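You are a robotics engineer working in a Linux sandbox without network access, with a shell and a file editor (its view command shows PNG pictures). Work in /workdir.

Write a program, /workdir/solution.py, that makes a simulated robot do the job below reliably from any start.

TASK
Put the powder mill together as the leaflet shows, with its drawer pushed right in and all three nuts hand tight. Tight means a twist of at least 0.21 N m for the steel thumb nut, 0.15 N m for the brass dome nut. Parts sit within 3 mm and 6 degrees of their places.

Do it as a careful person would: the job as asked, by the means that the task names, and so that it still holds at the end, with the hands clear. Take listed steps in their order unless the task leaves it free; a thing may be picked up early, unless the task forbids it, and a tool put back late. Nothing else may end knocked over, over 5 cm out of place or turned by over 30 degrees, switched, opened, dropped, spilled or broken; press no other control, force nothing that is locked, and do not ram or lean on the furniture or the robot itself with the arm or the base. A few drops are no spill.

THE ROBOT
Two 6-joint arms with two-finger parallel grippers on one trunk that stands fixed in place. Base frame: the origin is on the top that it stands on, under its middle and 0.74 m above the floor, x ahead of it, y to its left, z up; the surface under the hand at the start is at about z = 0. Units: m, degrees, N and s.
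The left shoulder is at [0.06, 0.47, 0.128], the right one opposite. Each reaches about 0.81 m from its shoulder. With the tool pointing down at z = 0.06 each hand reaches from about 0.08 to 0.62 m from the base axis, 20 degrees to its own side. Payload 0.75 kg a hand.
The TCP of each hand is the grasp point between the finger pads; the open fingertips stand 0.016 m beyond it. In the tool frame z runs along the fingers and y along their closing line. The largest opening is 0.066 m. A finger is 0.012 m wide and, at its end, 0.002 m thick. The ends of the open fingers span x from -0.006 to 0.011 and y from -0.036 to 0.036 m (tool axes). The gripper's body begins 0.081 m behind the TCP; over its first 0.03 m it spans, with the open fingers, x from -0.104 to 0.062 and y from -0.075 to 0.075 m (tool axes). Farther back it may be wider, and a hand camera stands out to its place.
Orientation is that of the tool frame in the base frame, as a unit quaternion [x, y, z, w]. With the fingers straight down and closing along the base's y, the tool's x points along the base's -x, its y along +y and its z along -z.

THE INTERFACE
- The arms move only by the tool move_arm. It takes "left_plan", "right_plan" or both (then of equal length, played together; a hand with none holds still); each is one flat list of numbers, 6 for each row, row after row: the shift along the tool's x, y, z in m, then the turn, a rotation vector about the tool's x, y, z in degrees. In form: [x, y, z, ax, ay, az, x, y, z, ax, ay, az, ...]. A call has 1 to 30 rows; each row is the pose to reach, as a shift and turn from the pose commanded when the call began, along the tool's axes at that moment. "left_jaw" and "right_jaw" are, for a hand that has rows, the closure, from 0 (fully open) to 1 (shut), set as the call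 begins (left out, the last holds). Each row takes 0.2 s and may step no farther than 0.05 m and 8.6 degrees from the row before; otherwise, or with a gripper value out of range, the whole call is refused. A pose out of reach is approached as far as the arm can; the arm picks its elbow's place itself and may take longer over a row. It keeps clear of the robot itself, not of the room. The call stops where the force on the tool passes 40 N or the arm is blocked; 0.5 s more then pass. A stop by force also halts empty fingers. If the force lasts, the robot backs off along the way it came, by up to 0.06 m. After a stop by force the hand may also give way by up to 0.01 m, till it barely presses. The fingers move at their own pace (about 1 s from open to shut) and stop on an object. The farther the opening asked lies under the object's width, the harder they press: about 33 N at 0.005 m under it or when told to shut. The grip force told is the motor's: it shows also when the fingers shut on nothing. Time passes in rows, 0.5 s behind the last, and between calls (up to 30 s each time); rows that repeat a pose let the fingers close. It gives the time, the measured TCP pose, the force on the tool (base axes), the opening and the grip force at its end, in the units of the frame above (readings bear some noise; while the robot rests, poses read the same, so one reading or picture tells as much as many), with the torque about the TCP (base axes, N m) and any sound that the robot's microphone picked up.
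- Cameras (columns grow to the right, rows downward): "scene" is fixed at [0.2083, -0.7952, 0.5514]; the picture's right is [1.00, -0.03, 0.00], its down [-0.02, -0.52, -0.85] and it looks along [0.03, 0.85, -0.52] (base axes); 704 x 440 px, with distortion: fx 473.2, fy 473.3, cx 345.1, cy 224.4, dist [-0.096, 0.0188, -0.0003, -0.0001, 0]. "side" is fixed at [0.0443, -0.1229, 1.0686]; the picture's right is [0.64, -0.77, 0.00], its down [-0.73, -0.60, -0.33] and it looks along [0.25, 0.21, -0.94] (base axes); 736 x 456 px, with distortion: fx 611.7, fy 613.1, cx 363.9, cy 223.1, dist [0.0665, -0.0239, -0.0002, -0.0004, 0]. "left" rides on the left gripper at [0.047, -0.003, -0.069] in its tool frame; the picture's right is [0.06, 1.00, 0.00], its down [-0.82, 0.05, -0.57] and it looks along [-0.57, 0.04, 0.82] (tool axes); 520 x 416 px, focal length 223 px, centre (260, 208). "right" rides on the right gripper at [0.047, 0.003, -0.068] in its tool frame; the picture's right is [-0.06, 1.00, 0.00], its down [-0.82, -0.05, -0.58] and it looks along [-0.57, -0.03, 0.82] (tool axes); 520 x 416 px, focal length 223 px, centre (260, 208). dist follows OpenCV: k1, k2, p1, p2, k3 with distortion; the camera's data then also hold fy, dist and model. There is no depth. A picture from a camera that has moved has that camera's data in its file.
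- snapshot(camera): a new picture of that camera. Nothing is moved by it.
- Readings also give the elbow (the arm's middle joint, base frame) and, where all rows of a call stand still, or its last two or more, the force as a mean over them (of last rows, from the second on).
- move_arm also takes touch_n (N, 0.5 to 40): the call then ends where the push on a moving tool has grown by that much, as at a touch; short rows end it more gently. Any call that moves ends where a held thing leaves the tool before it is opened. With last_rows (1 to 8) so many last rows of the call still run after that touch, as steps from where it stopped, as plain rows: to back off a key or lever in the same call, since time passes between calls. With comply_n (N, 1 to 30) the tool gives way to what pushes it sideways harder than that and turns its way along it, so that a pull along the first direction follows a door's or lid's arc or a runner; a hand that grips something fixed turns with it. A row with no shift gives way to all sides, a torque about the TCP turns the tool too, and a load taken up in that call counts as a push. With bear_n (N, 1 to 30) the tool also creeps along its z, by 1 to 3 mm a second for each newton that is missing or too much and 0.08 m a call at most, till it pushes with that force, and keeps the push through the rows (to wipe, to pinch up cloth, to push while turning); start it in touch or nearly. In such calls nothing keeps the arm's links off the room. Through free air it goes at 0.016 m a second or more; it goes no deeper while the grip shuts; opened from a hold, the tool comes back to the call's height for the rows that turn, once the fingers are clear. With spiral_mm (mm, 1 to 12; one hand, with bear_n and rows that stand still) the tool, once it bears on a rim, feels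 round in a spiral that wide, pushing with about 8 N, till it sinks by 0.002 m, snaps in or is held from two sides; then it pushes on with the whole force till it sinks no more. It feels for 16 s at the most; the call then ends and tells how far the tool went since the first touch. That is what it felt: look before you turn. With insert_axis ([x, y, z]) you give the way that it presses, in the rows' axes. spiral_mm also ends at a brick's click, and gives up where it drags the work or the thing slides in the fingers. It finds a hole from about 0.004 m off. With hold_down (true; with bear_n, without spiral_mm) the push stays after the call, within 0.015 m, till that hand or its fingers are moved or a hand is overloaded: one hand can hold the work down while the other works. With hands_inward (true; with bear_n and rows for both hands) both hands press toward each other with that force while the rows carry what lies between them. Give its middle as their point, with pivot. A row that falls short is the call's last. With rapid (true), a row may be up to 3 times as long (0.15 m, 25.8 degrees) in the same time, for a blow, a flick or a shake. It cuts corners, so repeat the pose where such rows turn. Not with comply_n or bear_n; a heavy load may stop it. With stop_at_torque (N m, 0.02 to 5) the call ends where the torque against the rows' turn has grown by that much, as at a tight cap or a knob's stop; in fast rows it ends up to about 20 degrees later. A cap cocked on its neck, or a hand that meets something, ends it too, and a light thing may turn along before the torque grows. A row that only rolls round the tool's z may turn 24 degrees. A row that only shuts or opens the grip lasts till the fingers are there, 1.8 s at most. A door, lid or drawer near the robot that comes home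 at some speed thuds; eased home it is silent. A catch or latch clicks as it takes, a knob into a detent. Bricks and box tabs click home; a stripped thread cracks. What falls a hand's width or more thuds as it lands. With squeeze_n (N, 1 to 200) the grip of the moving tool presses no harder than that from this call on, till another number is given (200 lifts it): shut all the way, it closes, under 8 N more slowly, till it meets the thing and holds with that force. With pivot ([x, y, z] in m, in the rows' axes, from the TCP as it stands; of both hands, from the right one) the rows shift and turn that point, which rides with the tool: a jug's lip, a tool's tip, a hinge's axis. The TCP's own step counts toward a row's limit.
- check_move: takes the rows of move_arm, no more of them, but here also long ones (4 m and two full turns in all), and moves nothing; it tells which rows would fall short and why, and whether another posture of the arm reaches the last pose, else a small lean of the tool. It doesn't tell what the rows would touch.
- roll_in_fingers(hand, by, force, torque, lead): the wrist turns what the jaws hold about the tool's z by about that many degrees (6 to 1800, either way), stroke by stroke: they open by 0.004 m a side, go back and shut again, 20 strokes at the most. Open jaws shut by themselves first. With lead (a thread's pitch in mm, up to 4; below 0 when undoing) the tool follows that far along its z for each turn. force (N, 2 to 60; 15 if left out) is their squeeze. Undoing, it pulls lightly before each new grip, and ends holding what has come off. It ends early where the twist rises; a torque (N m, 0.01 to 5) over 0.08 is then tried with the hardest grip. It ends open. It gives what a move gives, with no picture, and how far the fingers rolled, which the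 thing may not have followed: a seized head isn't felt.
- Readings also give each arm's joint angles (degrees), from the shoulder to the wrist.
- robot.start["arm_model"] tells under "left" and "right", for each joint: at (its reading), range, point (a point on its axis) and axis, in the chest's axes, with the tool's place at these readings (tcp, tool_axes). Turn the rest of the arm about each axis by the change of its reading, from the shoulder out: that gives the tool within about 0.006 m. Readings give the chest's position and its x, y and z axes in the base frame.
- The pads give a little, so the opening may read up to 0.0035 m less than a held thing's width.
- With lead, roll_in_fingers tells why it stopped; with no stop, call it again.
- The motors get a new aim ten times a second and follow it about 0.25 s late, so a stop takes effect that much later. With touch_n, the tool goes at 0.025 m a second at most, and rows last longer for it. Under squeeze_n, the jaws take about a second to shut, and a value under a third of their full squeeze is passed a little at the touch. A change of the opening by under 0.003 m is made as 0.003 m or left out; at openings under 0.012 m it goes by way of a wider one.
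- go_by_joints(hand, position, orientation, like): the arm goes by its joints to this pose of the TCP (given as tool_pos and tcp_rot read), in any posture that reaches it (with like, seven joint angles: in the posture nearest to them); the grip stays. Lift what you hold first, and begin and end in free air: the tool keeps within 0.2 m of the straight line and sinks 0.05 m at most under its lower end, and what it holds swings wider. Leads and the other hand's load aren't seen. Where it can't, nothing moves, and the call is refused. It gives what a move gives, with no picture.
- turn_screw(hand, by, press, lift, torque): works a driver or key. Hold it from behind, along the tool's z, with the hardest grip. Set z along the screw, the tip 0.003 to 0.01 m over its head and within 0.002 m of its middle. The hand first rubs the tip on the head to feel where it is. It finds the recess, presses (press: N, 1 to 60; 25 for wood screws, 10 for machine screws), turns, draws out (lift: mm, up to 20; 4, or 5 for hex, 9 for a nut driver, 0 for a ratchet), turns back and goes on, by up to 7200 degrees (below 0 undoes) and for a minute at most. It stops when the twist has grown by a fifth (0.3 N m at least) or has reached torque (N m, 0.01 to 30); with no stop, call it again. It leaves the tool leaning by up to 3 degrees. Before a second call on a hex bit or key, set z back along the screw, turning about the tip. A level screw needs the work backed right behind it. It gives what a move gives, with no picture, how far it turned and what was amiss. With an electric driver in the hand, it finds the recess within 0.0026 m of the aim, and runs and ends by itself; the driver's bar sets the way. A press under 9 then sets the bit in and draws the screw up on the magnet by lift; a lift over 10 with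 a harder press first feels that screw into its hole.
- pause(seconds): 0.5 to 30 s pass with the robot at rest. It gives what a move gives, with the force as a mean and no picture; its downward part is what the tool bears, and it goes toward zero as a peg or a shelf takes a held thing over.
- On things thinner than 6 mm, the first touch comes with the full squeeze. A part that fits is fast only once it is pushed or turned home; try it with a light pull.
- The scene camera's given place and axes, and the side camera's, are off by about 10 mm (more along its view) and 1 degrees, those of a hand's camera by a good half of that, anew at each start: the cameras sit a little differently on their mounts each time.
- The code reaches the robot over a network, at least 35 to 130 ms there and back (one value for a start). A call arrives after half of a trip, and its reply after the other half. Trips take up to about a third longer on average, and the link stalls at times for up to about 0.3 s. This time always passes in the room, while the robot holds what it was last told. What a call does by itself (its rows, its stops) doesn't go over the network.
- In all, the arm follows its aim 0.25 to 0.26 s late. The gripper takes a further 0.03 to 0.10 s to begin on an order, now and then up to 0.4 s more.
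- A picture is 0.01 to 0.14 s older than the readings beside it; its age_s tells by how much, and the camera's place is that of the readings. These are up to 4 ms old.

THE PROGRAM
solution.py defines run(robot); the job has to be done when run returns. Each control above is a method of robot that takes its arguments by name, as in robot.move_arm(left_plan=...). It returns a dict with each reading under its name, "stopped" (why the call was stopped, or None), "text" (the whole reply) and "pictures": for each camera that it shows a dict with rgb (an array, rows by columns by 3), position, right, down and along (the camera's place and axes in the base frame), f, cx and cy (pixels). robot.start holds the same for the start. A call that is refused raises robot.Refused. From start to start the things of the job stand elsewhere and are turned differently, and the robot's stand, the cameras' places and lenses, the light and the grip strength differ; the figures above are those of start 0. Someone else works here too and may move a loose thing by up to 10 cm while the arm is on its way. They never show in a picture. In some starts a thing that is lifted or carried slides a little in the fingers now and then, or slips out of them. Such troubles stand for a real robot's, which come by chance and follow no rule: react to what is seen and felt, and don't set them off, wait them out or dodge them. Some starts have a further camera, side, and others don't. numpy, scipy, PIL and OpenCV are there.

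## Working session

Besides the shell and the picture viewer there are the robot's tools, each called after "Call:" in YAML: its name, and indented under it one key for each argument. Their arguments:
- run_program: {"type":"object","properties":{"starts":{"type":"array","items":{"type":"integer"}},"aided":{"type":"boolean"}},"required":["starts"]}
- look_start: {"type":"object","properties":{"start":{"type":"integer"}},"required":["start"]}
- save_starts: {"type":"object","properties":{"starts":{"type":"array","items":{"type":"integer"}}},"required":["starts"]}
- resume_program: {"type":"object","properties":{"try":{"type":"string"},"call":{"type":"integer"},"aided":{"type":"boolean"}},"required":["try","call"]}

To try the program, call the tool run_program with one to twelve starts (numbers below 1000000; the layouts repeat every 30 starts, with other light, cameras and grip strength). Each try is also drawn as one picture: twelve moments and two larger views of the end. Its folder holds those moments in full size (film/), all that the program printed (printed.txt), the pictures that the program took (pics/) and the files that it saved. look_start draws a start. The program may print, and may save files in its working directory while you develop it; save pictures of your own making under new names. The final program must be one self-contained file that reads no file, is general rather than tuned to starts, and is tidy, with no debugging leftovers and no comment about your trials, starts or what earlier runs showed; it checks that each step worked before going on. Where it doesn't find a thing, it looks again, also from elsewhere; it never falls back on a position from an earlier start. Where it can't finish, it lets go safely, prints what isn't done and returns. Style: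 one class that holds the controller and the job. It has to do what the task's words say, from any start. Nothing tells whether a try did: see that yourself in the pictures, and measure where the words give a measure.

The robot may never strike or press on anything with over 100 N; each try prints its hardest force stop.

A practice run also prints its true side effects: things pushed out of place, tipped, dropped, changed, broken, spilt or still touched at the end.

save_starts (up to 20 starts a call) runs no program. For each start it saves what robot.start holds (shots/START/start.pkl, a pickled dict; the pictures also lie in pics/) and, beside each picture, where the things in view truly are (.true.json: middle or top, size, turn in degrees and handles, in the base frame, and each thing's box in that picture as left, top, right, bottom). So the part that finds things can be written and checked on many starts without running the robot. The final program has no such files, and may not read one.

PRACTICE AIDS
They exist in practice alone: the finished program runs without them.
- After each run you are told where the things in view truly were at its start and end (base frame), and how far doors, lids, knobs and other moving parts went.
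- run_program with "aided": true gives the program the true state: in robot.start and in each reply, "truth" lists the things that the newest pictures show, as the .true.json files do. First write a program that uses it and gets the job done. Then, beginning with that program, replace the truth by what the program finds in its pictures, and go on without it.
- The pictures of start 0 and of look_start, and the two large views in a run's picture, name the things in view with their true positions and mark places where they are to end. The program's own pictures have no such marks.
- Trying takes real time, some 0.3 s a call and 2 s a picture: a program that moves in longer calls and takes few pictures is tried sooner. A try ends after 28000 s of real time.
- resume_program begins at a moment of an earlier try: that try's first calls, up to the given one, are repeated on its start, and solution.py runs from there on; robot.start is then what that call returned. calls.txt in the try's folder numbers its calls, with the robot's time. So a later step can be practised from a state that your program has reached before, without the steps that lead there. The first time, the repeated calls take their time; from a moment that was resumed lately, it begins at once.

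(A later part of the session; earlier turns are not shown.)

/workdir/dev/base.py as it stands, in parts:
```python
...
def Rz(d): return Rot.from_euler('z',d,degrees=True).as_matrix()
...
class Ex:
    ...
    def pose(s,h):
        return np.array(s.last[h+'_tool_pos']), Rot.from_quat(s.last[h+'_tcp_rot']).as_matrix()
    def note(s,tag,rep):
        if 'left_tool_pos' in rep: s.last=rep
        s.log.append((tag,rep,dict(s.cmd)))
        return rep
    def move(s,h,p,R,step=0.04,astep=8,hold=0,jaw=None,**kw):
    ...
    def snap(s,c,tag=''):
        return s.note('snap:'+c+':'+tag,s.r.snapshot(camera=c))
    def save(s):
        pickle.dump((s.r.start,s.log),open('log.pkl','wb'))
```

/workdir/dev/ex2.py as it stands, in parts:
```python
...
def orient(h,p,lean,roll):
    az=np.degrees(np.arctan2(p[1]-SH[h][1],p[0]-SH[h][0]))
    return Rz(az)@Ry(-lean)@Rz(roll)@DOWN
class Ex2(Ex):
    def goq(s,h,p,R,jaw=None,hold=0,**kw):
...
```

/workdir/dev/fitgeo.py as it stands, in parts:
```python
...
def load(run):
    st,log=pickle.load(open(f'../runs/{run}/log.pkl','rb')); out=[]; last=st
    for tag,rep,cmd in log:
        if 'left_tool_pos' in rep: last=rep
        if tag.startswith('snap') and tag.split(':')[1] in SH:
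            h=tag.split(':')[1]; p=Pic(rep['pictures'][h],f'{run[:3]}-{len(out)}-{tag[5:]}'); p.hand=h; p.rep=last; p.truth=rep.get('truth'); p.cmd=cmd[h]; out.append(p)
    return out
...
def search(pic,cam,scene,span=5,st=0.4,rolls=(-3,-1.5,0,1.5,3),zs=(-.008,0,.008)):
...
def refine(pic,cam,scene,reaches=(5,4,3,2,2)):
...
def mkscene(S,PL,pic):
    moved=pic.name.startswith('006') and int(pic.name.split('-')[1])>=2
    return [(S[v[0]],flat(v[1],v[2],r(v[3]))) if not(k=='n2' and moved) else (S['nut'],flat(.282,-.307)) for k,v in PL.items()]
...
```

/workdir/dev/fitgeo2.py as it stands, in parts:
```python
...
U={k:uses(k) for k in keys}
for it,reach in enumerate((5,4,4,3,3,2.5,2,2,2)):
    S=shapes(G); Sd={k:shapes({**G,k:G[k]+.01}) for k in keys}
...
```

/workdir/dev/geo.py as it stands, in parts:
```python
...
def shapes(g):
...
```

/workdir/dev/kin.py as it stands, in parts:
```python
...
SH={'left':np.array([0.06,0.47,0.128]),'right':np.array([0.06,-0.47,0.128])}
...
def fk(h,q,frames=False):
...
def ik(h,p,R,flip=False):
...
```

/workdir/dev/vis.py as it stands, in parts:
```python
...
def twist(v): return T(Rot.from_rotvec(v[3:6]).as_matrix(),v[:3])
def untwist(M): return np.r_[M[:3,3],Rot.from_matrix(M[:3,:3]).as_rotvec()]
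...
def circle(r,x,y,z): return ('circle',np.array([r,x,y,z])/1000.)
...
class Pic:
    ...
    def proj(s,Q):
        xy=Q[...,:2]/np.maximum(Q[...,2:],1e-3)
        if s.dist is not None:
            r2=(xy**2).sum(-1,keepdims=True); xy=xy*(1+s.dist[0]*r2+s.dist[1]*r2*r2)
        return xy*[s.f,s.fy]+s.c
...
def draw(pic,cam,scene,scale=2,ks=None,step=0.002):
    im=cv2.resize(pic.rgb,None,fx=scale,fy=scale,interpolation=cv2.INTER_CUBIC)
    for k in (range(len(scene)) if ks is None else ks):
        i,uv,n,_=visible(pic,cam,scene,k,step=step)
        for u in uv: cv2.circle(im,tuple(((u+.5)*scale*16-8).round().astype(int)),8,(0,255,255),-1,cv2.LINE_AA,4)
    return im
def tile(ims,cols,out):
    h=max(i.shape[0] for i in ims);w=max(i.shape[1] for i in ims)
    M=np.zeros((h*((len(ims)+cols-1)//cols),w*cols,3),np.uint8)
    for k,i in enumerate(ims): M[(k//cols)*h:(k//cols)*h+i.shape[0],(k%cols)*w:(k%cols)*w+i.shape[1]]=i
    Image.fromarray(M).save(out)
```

View /workdir/tmp/a.png

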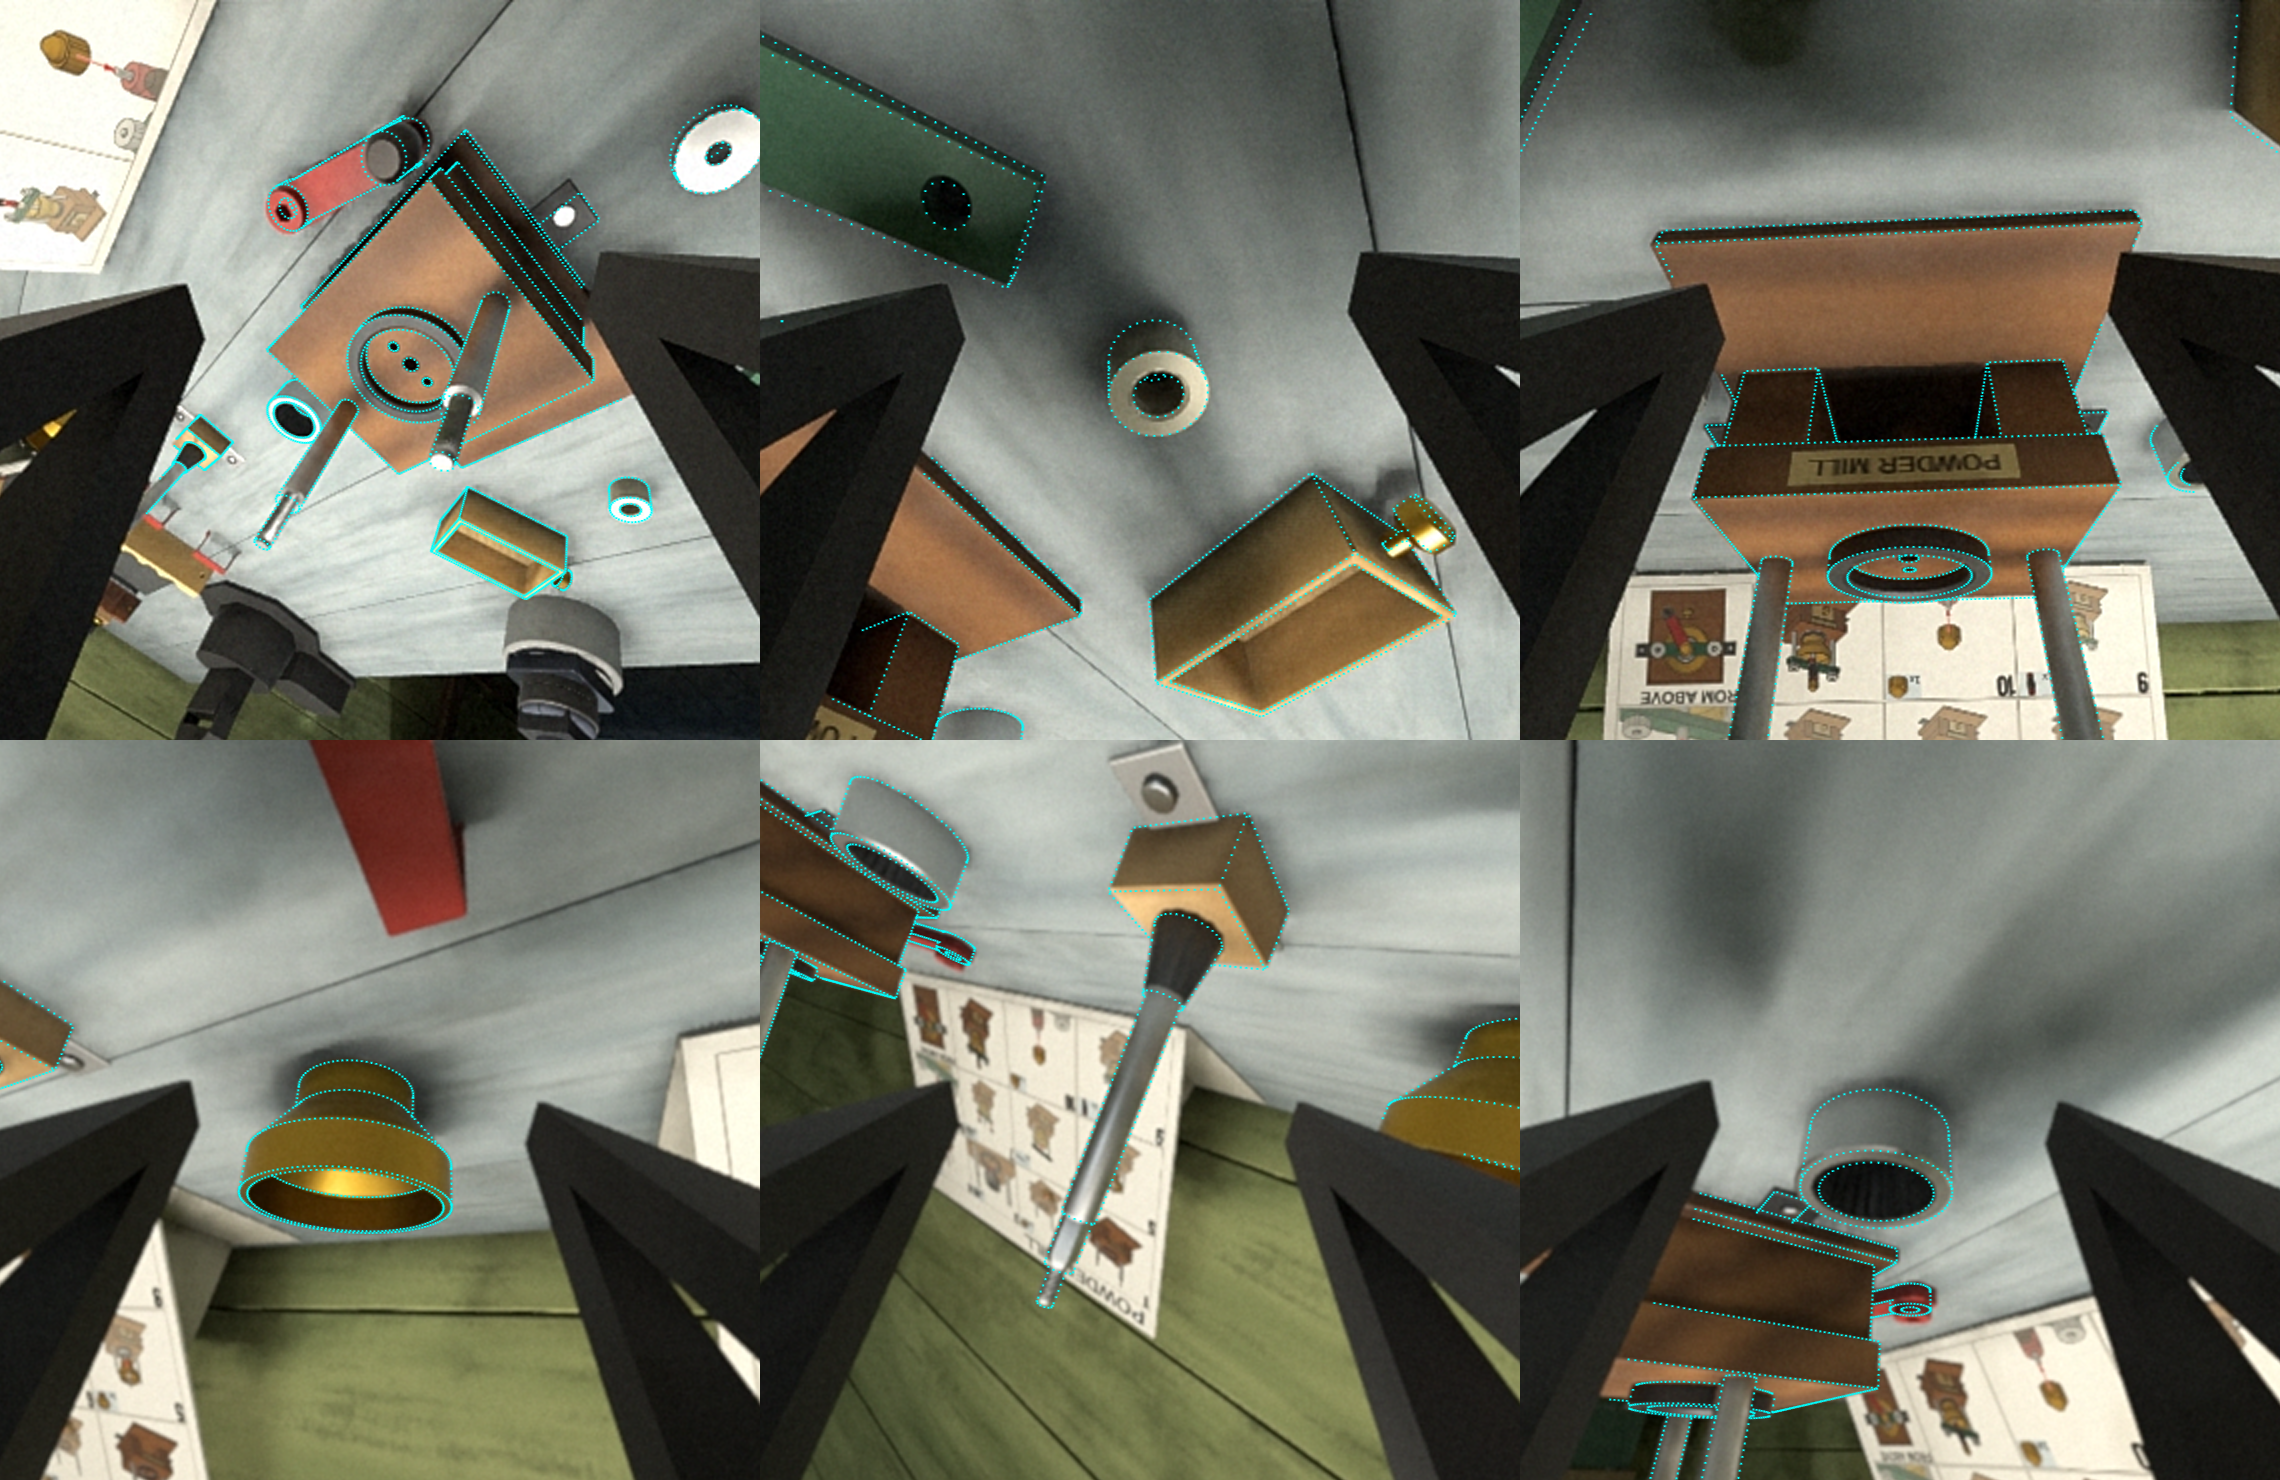

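```bash
cd /workdir/dev; cat > fix1.py <<'EOF'
from fitgeo import *
G,PL=pickle.load(open('../tmp/G.pkl','rb')); pics=pickle.load(open('../tmp/pics2.pkl','rb'))
G.update(tabx=0,tabw=12,taby=94,tx0=-55,tx1=55,wx0=-52,wx1=52,py=70,px0=-105,px1=60,pz=8,tz0=44,tz1=62,ct=10,chh=18,chr=10,kn=3,oy=29.5,ty=64)
S=shapes(G)
for p in pics:
    sc=mkscene(S,PL,p); cam,s=search(p,p.pose,sc,span=2,st=.4,rolls=(-2,-1,0,1,2),zs=(-.008,-.004,0,.004,.008)); p.pose,e,n=refine(p,cam,sc,(6,5,4,3,2)); del p.J
pickle.dump((G,PL),open('../tmp/G.pkl','wb')); pickle.dump(pics,open('../tmp/pics2.pkl','wb'))
EOF
python3 fix1.py; sed -i 's/(5,4,4,3,3,2.5,2,2,2)/(4,4,3,3,3,2.5,2,2,2,2,2,2)/' fitgeo2.py; python3 fitgeo2.py 1 | tail -4
cat > zoom.py <<'EOF'
from fitgeo import *
G,PL=pickle.load(open('../tmp/G.pkl','rb')); pics=pickle.load(open('../tmp/pics2.pkl','rb')); S=shapes(G)
ims=[]
for n,P,w in (('005-7',(.425,-.07,.01),40),('005-6',(.415,-.107,.02),45),('006-22',(.425,-.07,.01),30),('006-17',(.346,.176,.13),40),('006-21',(.346,.176,.13),25),('006-0',(.4,-.298,.01),40),('006-11',(.272,-.105,.025),80),('006-15',(.44,.283,.02),70)):
    p=[p for p in pics if p.name.startswith(n+'-')][0]; u=p.proj(app(inv(p.pose),np.array(P))).astype(int); sc=int(round(220/w))
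    a=draw(p,p.pose,mkscene(S,PL,p),sc,step=0.002)[(u[1]-w)*sc:(u[1]+w)*sc,(u[0]-w)*sc:(u[0]+w)*sc]; ims.append(cv2.resize(a,(440,440)))
tile(ims,4,'../tmp/a.png')
EOF
python3 zoom.py
```

```text
11 0.30403484404087067
{'px0': -105.1, 'px1': 59.5, 'py': 69.9, 'pz': 7.3, 'wx0': -51.9, 'wx1': 51.8, 'wy': 60.4, 'oy': 32.2, 'tz0': 43.0, 'tz1': 61.6, 'tx0': -54.1, 'tx1': 54.9, 'ty': 64.0, 'so': 30.9, 'si': 23.5, 'sz': 69.5, 'hr': 3.9, 'h2r': 2.5, 'h2x': 12.5, 'post': 52.1, 'pr': 6.0, 'pz1': 134.0, 'sr': 3.8, 'sz1': 156.4, 'tabx': -0.3, 'tabw': 12.3, 'taby': 92.2, 'nr': 14.0, 'nh': 14.0, 'ni': 3.8, 'cr': 12.0, 'ch': 18.0, 'ci': 6.0, 'bl': 67.0, 'bw': 11.0, 'bh': 12.0, 'bc': 6.4, 'be': 4.4, 'bp': 52.0, 'rr': 23.0, 'rh': 22.0, 'ri': 17.4, 'rb': 13.4, 'dx0': -44.1, 'dx1': 43.2, 'dw': 28.0, 'dh': 33.0, 'dt': 3.4, 'df': 3.0, 'kz': 18.6, 'kr': 8.7, 'k0': -60.7, 'k1': -54.4, 'kn': 3.6, 'dr': 12.5, 'dh1': 10.8, 'ddr': 11.9, 'dh2': 22.0, 'hR': 43.0, 'hH': 54.0, 'hb': 36.1, 'hn': 26.5, 'hnz': 14.1, 'hi': 39.8, 'hni': 24.1, 'hniz': 16.0, 'c0': -37.8, 'c1': 37.8, 'cw': 10.8, 'ct': 8.4, 'chr': 11.0, 'chh': 17.3, 'ckr': 9.8, 'ckz': 44.0, 'chex': 4.4, 'bs': 19.9, 'bz': 19.5, 's0': 21.1, 'sb': 11.5, 's1': 42.7, 'sbt': 7.1, 'ss': 5.9, 's2': 118.0, 'sh': 5.0, 's3': 135.2, 'st': 1.8, 's4': 149.0}
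{'mill': [0.3279, -0.1007, 4.4056], 'n1': [0.2869, -0.193, 0.0], 'n2': [0.3231, -0.2391, 0.0], 'collar': [0.1501, -0.1298, 0.0], 'bar': [0.2069, -0.2235, -48.3971], 'ring': [0.3217, 0.0418, 0.0], 'drawer': [0.1421, -0.0225, 28.9457], 'dome': [0.3999, -0.2983, 0.0], 'hopper': [0.4399, 0.2835, 0.0], 'crank': [0.415, -0.1073, -104.826], 'spindle': [0.3464, 0.1764, 4.4847]}
[0.52, 0.56, 0.23, 0.2, 0.21, 0.26, 0.24, 0.19, 0.21, 0.28, 0.2, 0.26, 0.29, 0.33, 0.31, 0.29, 0.46, 0.52, 0.6, 0.79, 0.28, 0.13, 0.35, 0.27, 0.66, 0.5, 0.27, 0.28, 0.29, 0.2, 0.34, 0.29, 0.38, 0.45, 0.41, 0.31, 0.34, 0.31, 0.32, 0.29]
```

View /workdir/tmp/a.png

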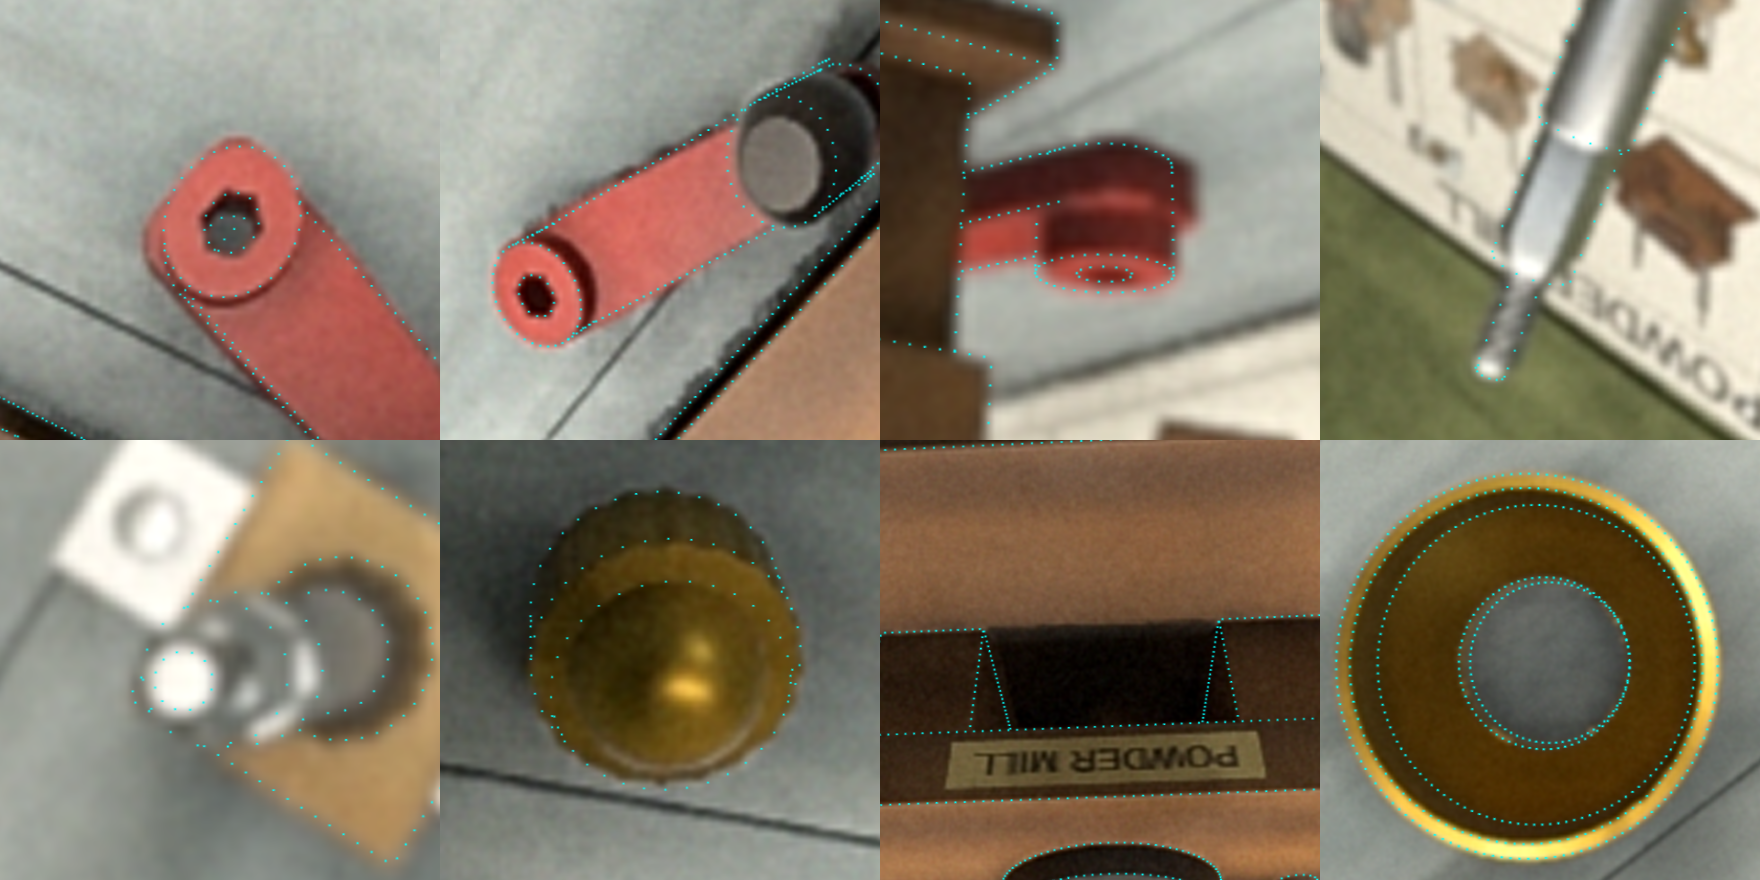

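```bash
cd /workdir/dev; cat > kerr.py <<'EOF'
from fitgeo import *
pics=pickle.load(open('../tmp/pics2.pkl','rb'))
np.set_printoptions(linewidth=200,suppress=True,precision=2)
def tool(p):
    h=p.hand; return T(Rot.from_quat(p.rep[h+'_tcp_rot']).as_matrix(),p.rep[h+'_tool_pos'])
def grav(h,q):
    p,R,pts,ax=fk(h,q,True)
    ms=[(1,(pts[1]+pts[2])/2,0.8),(2,(pts[2]+pts[3])/2,0.7),(5,pts[3]+R[:,2]*0.08+R[:,0]*-0.01,0.9)]
    return np.array([sum(np.cross(c-pts[j],[0,0,-9.81*m])@ax[j] for k,c,m in ms if k>=j) for j in range(6)])
for h in SH:
    P=[p for p in pics if p.hand==h and p.e<0.45 and not any(t in p.name for t in('nut','hopper','-9-right:pow','-5-right:green'))]
    X0=inv(tool(P[0]))@P[0].nom
    for p in P:
        Tt=p.nom@inv(X0); p.q=ik(h,Tt[:3,3],Tt[:3,:3]); p.tau=grav(h,p.q); p.qc=ik(h,*p.cmd)
    def model(p,x,mode):
        dq=x[:6].copy()
        if mode>=1: dq+=x[12:18]*p.tau
        if mode>=2: dq+=x[18:24]*np.tanh((p.qc-p.q)/0.1)
        a,R=fk(h,p.q+dq); return twist(x[24:30]*np.r_[[.001]*3,[.01745]*3]*(mode>=3))@T(R,a)@X0@twist(x[6:12]*np.r_[[.001]*3,[.01745]*3])
    for mode in(0,1,2,3):
        def res(x): return np.concatenate([untwist(inv(model(p,x,mode))@p.pose)*np.r_[[1000]*3,[57.3*3]*3] for p in P]+[x*np.r_[[.1]*6,[.1]*3,[.6]*3,[.2]*12,[.1]*6]])
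        o=least_squares(res,np.zeros(30),loss='soft_l1')
        R_=o.fun[:6*len(P)].reshape(-1,6)/[1,1,1,3,3,3]
        print(h,mode,len(P),'rms',np.sqrt((R_**2).mean(0)),'\n  off',o.x[:6],'cam',o.x[6:12],'\n  comp',o.x[12:18],'back',o.x[18:24],'base',o.x[24:])
        if mode==1:
            for p,e in zip(P,R_): print('   ',p.name[:14],e,np.round(p.q),p.qc-p.q)
EOF
python3 kerr.py
```

```text
left 0 11 rms [0.51 0.54 0.78 0.15 0.17 0.13] 
  off [-0.4  -0.22  0.45  1.28 -0.65  1.08] cam [ 1.96 -2.57  5.35  0.25  0.21  0.06] 
  comp [0. 0. 0. 0. 0. 0.] back [0. 0. 0. 0. 0. 0.] base [0. 0. 0. 0. 0. 0.]
left 1 11 rms [0.51 0.5  0.74 0.16 0.17 0.13] 
  off [-0.4  -0.24  0.61  1.29 -0.5   1.06] cam [ 1.97 -2.55  5.34  0.26  0.21  0.06] 
  comp [-0.    0.   -0.04  0.19 -0.45 -1.18] back [0. 0. 0. 0. 0. 0.] base [0. 0. 0. 0. 0. 0.]
    005-16-left:mi [ 0.59 -0.81  0.45 -0.07 -0.29 -0.12] [ 65.  -4. 101.  -1.  64.   0.] [-0.35 -1.45  0.2   0.93 -0.32 -0.36]
    005-17-left:mi [-0.14 -0.08 -0.45 -0.04  0.03 -0.01] [  48.   13.   85.   12.   50. -112.] [-0.29  0.11 -0.35  0.82 -0.37 -0.22]
    005-18-left:mi [-0.83  0.11  0.24 -0.02  0.2  -0.05] [  60.   23.   59.    3.   59. -166.] [-0.11 -0.07 -0.21  0.9  -0.21 -0.31]
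    005-19-left:mi [ 0.95  0.24 -0.25  0.03 -0.11 -0.03] [ 69.  23.  66.  -4.  51. 166.] [-0.23 -0.29  0.    0.96  0.02 -0.06]
    006-16-left:bu [-0.02  0.38  0.38  0.04  0.04 -0.  ] [ 46. -23. 148.  -3.  10.   3.] [-0.18  0.22  0.46  3.16 -0.17 -2.56]
    006-18-left:bu [ 0.67  0.36 -0.17 -0.05 -0.09 -0.02] [ 34. -13. 116.   4.  57. -73.] [-0.39  0.53  0.24  0.82  0.   -0.44]
    006-19-left:bu [-0.63 -1.17  0.09 -0.26  0.01  0.03] [46.  5. 93. -1. 81.  0.] [-0.35  0.3   0.38  0.71 -0.14 -0.07]
    006-20-left:bu [-0.09  0.1   0.45  0.02  0.    0.03] [ 46. -16. 128.  -1.  32.   1.] [-0.17  0.43 -0.15  1.1   0.12 -0.63]
    006-21-left:bu [-0.   -0.27 -0.14 -0.09 -0.08 -0.03] [ 48. -10. 116.  -2.  39. 168.] [-0.44  0.18  0.68  0.95 -0.56 -0.69]
    006-22-left:ri [-0.28  0.57 -2.23  0.4   0.4   0.39] [ 59.  16. 109.  -1.  36.   1.] [-0.37  0.13  0.02  1.44 -0.   -1.18]
    006-23-left:ri [-0.04  0.08  0.46  0.15 -0.03 -0.07] [ 60.  16. 108.  -3.  21. 169.] [-0.08  0.02  0.46  1.32 -0.18 -0.73]
left 2 11 rms [0.45 0.53 0.67 0.16 0.17 0.12] 
  off [-0.59 -0.1   0.89  1.02 -0.46  1.02] cam [ 2.04 -2.51  5.28  0.24  0.22  0.06] 
  comp [ 0.   -0.02 -0.11  0.24 -0.6  -1.24] back [-0.21 -0.05 -0.03  0.25  0.   -0.08] base [0. 0. 0. 0. 0. 0.]
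left 3 11 rms [0.45 0.45 0.63 0.17 0.17 0.13] 
  off [-0.44  0.01  0.58  0.99 -0.52  1.04] cam [ 1.97 -2.92  5.77  0.22  0.2   0.05] 
  comp [ 0.   -0.04 -0.08 -0.03 -0.53 -1.14] back [-0.27 -0.06 -0.02  0.25  0.01 -0.1 ] base [ 0.23  1.63 -0.53  0.2   0.17  0.16]
right 0 16 rms [0.97 0.82 0.78 0.17 0.33 0.19] 
  off [-1.94 -0.33 -0.05  4.56  0.78  0.26] cam [-1.55  5.7  18.65 -0.3   0.03  0.07] 
  comp [0. 0. 0. 0. 0. 0.] back [0. 0. 0. 0. 0. 0.] base [0. 0. 0. 0. 0. 0.]
right 1 16 rms [0.96 0.83 0.56 0.15 0.32 0.18] 
  off [-1.95 -0.77 -0.35  4.57  0.75  0.25] cam [-1.54  5.33 19.01 -0.26  0.03  0.07] 
  comp [0.   0.07 0.09 0.05 0.49 1.38] back [0. 0. 0. 0. 0. 0.] base [0. 0. 0. 0. 0. 0.]
    005-6-right:mi [-0.71 -1.18  0.94 -0.22  0.19  0.18] [  40.    1.   99.    5.   62. -107.] [-0.52  0.43 -0.36  0.79 -0.45 -0.62]
    005-7-right:mi [-0.09 -0.32  0.83 -0.17 -0.14 -0.02] [  51.   13.   82.    1.   65. -164.] [ 0.08  0.34 -0.51  0.37 -0.07 -0.37]
    005-8-right:mi [-0.11 -0.34  0.62 -0.17 -0.31 -0.17] [  52.    1.  104.    2.   42. -169.] [-0.07 -1.64  0.64  0.92 -0.71 -0.6 ]
    005-9-right:mi [ 0.24 -0.55  0.57  0.   -0.09  0.26] [  43.   29.   51.   -0.  100. -113.] [-0.24  0.27 -0.3   0.21 -0.02  0.07]
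    005-10-right:m [-1.57 -0.17  0.36  0.21  0.09  0.08] [ 44.   8.  84.  -0.  89. -56.] [-0.08 -1.57  0.53  0.31 -0.12  0.01]
    005-11-right:m [-0.5   0.72  0.01 -0.16 -0.11  0.03] [66.  8. 84. -1. 89. 57.] [-0.16 -1.77  0.72  0.79 -0.46 -0.39]
    005-12-right:m [-0.38  0.66 -0.38 -0.09  0.06  0.15] [ 70.  11.  80.  -3.  80. 105.] [-0.08 -0.05 -0.37  0.55 -0.47  0.06]
    005-13-right:m [ 0.04  1.12 -0.26  0.19 -0.12  0.04] [ 61.  13.  79.  -3.  69. 156.] [-0.25 -0.02  0.1   0.6  -0.65  0.25]
    005-14-right:m [ 0.39 -0.02 -0.07  0.14 -0.2  -0.05] [ 60.  -1.  94.  -4.  54. 171.] [-0.2  -1.58  0.81  0.31 -0.99  0.41]
    005-15-right:m [ 0.94 -0.51  0.16  0.17 -0.69 -0.1 ] [  65.  -35.  146.  -89.   10. -100.] [-0.29 -0.92  0.22  2.79 -0.71 -2.75]
    006-4-right:gr [-1.51  0.29  0.29  0.27  0.18 -0.22] [ 60. -13. 136.  -1.  57.   1.] [-0.33  0.6   0.27  0.87 -0.32 -0.79]
    006-6-right:gr [ 0.12 -1.09 -0.14 -0.    0.39  0.02] [ 50.  -6. 128.  -0.  57. -89.] [-0.1   0.64  0.25  0.29 -0.16 -0.2 ]
    006-7-right:cr [ 0.19 -0.21 -0.9   0.08  0.3  -0.18] [ 75.   4. 121.  -1.  54.   0.] [ 0.19 -0.07  0.59  0.85 -0.28 -0.2 ]
    006-10-right:p [ 2.75  2.27 -0.33 -0.1  -0.62 -0.47] [ 74.  13. 102.   1.  56. -87.] [-0.25  0.1   0.45  0.94 -0.21 -0.55]
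    006-11-right:o [ 0.22  0.46 -1.   -0.07  0.35  0.17] [ 78.   9. 110. -23.  57.  80.] [ 0.13 -1.43  0.18  0.74 -0.29 -0.22]
    006-12-right:o [ 0.52  0.   -0.63 -0.04  0.36  0.13] [ 76.   1. 124. -30.  44.  71.] [-0.08 -1.56  1.04  0.38 -1.24 -0.3 ]
right 2 16 rms [0.98 0.81 0.5  0.14 0.3  0.16] 
  off [-1.94 -0.63 -0.35  3.59  0.88  0.26] cam [-1.64  5.32 18.89 -0.23 -0.    0.05] 
  comp [ 0.    0.04  0.09 -0.12  0.84  0.44] back [ 0.05  0.06 -0.02  1.01  0.21  0.09] base [0. 0. 0. 0. 0. 0.]
right 3 16 rms [0.45 0.23 0.19 0.06 0.18 0.08] 
  off [-1.28 -0.1  -0.19  3.15  0.81  1.09] cam [-1.24  5.81 18.92 -0.25  0.03  0.09] 
  comp [ 0.    0.01 -0.04 -0.06  0.07 -0.02] back [-0.01 -0.03 -0.03  0.8  -0.05  0.02] base [ 0.46 -2.22  3.13  0.36  0.39  0.09]
```

```bash
cd /workdir/dev; cat > lay.py <<'EOF'
import json,glob,numpy as np,pickle
from kin import *
L={}
for s in range(30):
    th={}
    for f in sorted(glob.glob(f'../shots/{s}/pics/*.true.json')):
        for t in json.load(open(f))['things']: th[(t['name'],tuple(t['centre']))]=t
    L[s]=list(th.values())
pickle.dump(L,open('../tmp/lay.pkl','wb'))
short={'brass dome nut':'dome','brass hopper':'hop','burr spindle':'spin','cream spacer collar':'col','green bridge bar':'bar','powder drawer':'drw','red crank':'crk','ring burr':'ring','steel thumb nut':'nut'}
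import cv2
M=np.full((5*330,6*330,3),255,np.uint8)
for s in range(30):
    sp=[t for t in L[s] if t['name']=='burr spindle'][0]; yaw=sp['yaw']+90
    m=np.array(sp['centre'])-Rz(yaw)@[.04,.275,0]
    d=lambda p,h:np.hypot(*(np.array(p)[:2]-SH[h][:2]))
    lf=[t for t in L[s] if t['name']=='mill leaflet'][0]
    print(s,np.round(m[:2],3),yaw,'L %.3f R %.3f'%(d(m,'left'),d(m,'right')),'leaf',np.round(Rz(-yaw)@(np.array(lf['centre'])-m),2)[:2],' '.join('%s %.2f/%.2f'%(short[t['name']],d(t['centre'],'left'),d(t['centre'],'right')) for t in L[s] if t['name'] in short))
    o=np.array([(s%6)*330+165,(s//6)*330+270]); px=lambda p:(o+np.array([-p[1],-p[0]])*300).astype(int)
    def rect(c,sx,sy,yw,col):
        P=[px(np.array(c)+Rz(yw)@[a*sx/2,b*sy/2,0]) for a,b in((1,1),(1,-1),(-1,-1),(-1,1))]; cv2.polylines(M,[np.array(P)],True,col,1,cv2.LINE_AA)
    rect(m+Rz(yaw)@[-.0225,0,0],.165,.14,yaw,(120,60,0))
    for t in L[s]:
        if abs(t['centre'][1])<.53: rect(t['centre'],*t['size'][:2],t['yaw'],{'hop':(200,150,0),'bar':(0,150,0),'crk':(255,0,0),'drw':(255,120,0),'ring':(0,0,255),'dome':(200,150,0)}.get(short.get(t['name']),(0,0,0)))
    for h in SH: cv2.circle(M,px(SH[h]),20,(150,150,150))
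    cv2.circle(M,px([0,0]),14,(150,150,150)); cv2.putText(M,str(s),px([.72,.5]),0,.6,(0,0,0))
from PIL import Image; Image.fromarray(M).save('../tmp/a.png')
EOF
python3 lay.py
cat > ../solution.py <<'EOF'
import sys
sys.path.insert(0,'/workdir/dev')
from ex2 import *
np.set_printoptions(linewidth=200,suppress=True,precision=2)
def run(robot):
    e=Ex2(robot); h='right'
    p0=np.array([0.3,-0.12,0.22]); R0=orient(h,p0,0,0)
    e.goq(h,p0,R0); q0=ik(h,p0,R0)
    def show(tag):
        q=ik(h,*e.pose(h)); qc=ik(h,*e.cmd[h]); p,R,pts,ax=fk(h,q,True); F=np.array(e.last[h+'_force']); M=np.array(e.last[h+'_moment'])
        tau=np.array([a@(M+np.cross(p-c,F)) for a,c in zip(ax,pts)])
        print(tag,'cmd',qc-q0,'q',q-q0,'tau',tau,'t',e.last['t'])
    show('go')
    e.note('p',robot.pause(seconds=3)); show('pause')
    for a in (0.2,0.4,0.8,1.2,2.0,3.0,2.6,2.2,1.8,1.4,1.0,0.5,0,-1,-0.5,0,0.5,1,1.2,1.4,1.6):
        e.move(h,*fk(h,q0+a)); show(a)
    e.note('p',robot.pause(seconds=5)); show('pause')
    e.move(h,*e.cmd[h],hold=5); show('hold')
    for j in (1,0.75,0.5,0.25,0):
        r=e.move(h,*e.cmd[h],jaw=j); print(j,r[h+'_gripper_width'],r[h+'_gripper_force'],r['t']); e.snap(h,'jaw')
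    e.save()
EOF
```

```text
0 [0.343 0.028] 3.0 L 0.525 R 0.573 leaf [ 0.23 -0.04] drw 0.32/0.64 ring 0.17/0.88 spin 0.35/0.83 hop 0.47/0.86 bar 0.72/0.46 col 0.86/0.29 crk 0.42/0.66 nut 0.61/0.46 nut 0.72/0.30 dome 0.80/0.35
1 [ 0.332 -0.007] -4.0 L 0.549 R 0.537 leaf [ 0.28 -0.08] drw 0.32/0.69 ring 0.17/0.80 spin 0.39/0.81 hop 0.48/0.69 bar 0.71/0.47 col 0.86/0.41 crk 0.44/0.52 nut 0.55/0.41 nut 0.67/0.35 dome 0.75/0.52
2 [ 0.325 -0.101] 4.0 L 0.630 R 0.454 leaf [ 0.28 -0.02] drw 0.50/0.45 ring 0.50/0.58 spin 0.41/0.71 hop 0.42/0.84 bar 0.71/0.29 col 0.61/0.35 crk 0.68/0.51 nut 0.70/0.36 nut 0.76/0.35 dome 0.84/0.38
3 [0.286 0.008] -13.0 L 0.514 R 0.529 leaf [ 0.28 -0.  ] drw 0.33/0.70 ring 0.41/0.54 spin 0.38/0.81 hop 0.45/0.72 bar 0.75/0.19 col 0.54/0.41 crk 0.65/0.41 nut 0.60/0.39 nut 0.70/0.32 dome 0.67/0.28
4 [ 0.327 -0.008] -5.0 L 0.548 R 0.533 leaf [0.29 0.02] drw 0.34/0.65 ring 0.39/0.91 spin 0.39/0.80 hop 0.48/0.69 bar 0.66/0.30 col 0.70/0.53 crk 0.70/0.33 nut 0.49/0.49 nut 0.67/0.46 dome 0.72/0.41
5 [ 0.35  -0.135] 7.0 L 0.671 R 0.443 leaf [ 0.27 -0.02] drw 0.48/0.51 ring 0.39/0.76 spin 0.44/0.68 hop 0.60/0.57 bar 1.01/0.44 col 0.62/0.38 crk 0.85/0.43 nut 0.82/0.28 nut 0.74/0.28 dome 0.92/0.36
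6 [ 0.304 -0.096] 1.0 L 0.616 R 0.447 leaf [0.28 0.  ] drw 0.47/0.50 ring 0.27/0.77 spin 0.40/0.71 hop 0.52/0.62 bar 0.73/0.22 col 0.60/0.36 crk 0.73/0.39 nut 0.76/0.24 nut 0.79/0.45 dome 0.90/0.29
7 [0.322 0.035] -4.0 L 0.507 R 0.569 leaf [ 0.27 -0.03] drw 0.37/0.70 ring 0.30/0.90 spin 0.36/0.84 hop 0.45/0.77 bar 0.60/0.41 col 0.48/0.50 crk 0.68/0.27 nut 0.48/0.47 nut 0.71/0.38 dome 0.78/0.35
8 [0.319 0.025] 5.0 L 0.515 R 0.558 leaf [ 0.28 -0.04] drw 0.33/0.67 ring 0.36/0.94 spin 0.32/0.82 hop 0.41/0.73 bar 0.79/0.20 col 0.84/0.48 crk 0.73/0.46 nut 0.58/0.46 nut 0.67/0.37 dome 0.89/0.41
9 [0.291 0.001] -9.0 L 0.523 R 0.524 leaf [0.27 0.03] drw 0.38/0.72 ring 0.23/0.77 spin 0.37/0.80 hop 0.19/0.75 bar 0.68/0.28 col 0.70/0.44 crk 0.77/0.36 nut 0.42/0.53 nut 0.56/0.39 dome 0.83/0.15
10 [ 0.298 -0.067] -9.0 L 0.588 R 0.468 leaf [0.28 0.01] drw 0.38/0.60 ring 0.40/0.67 spin 0.42/0.74 hop 0.53/0.64 bar 0.57/0.37 col 0.86/0.26 crk 0.64/0.51 nut 0.54/0.43 nut 0.71/0.32 dome 0.84/0.19
11 [ 0.289 -0.028] -13.0 L 0.548 R 0.498 leaf [0.28 0.  ] drw 0.37/0.60 ring 0.21/0.77 spin 0.41/0.77 hop 0.47/0.63 bar 0.65/0.31 col 0.63/0.48 crk 0.64/0.54 nut 0.71/0.45 nut 0.67/0.38 dome 0.86/0.24
12 [ 0.331 -0.016] -2.0 L 0.557 R 0.529 leaf [0.27 0.09] drw 0.48/0.73 ring 0.36/0.86 spin 0.39/0.79 hop 0.50/0.47 bar 0.68/0.30 col 0.78/0.37 crk 0.86/0.27 nut 0.61/0.42 nut 0.71/0.45 dome 0.71/0.38
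13 [ 0.294 -0.06 ] -8.0 L 0.579 R 0.472 leaf [0.24 0.09] drw 0.33/0.62 ring 0.27/0.83 spin 0.41/0.75 hop 0.48/0.59 bar 0.70/0.29 col 0.85/0.17 crk 0.48/0.47 nut 0.73/0.38 nut 0.80/0.34 dome 0.93/0.39Traceback (most recent call last):
  File "/workdir/dev/lay.py", line 17, in <module>
    lf=[t for t in L[s] if t['name']=='mill leaflet'][0]
       ~~~~~~~~~~~~~~~~~~~~~~~~~~~~~~~~~~~~~~~~~~~~~~^^^
IndexError: list index out of range
```

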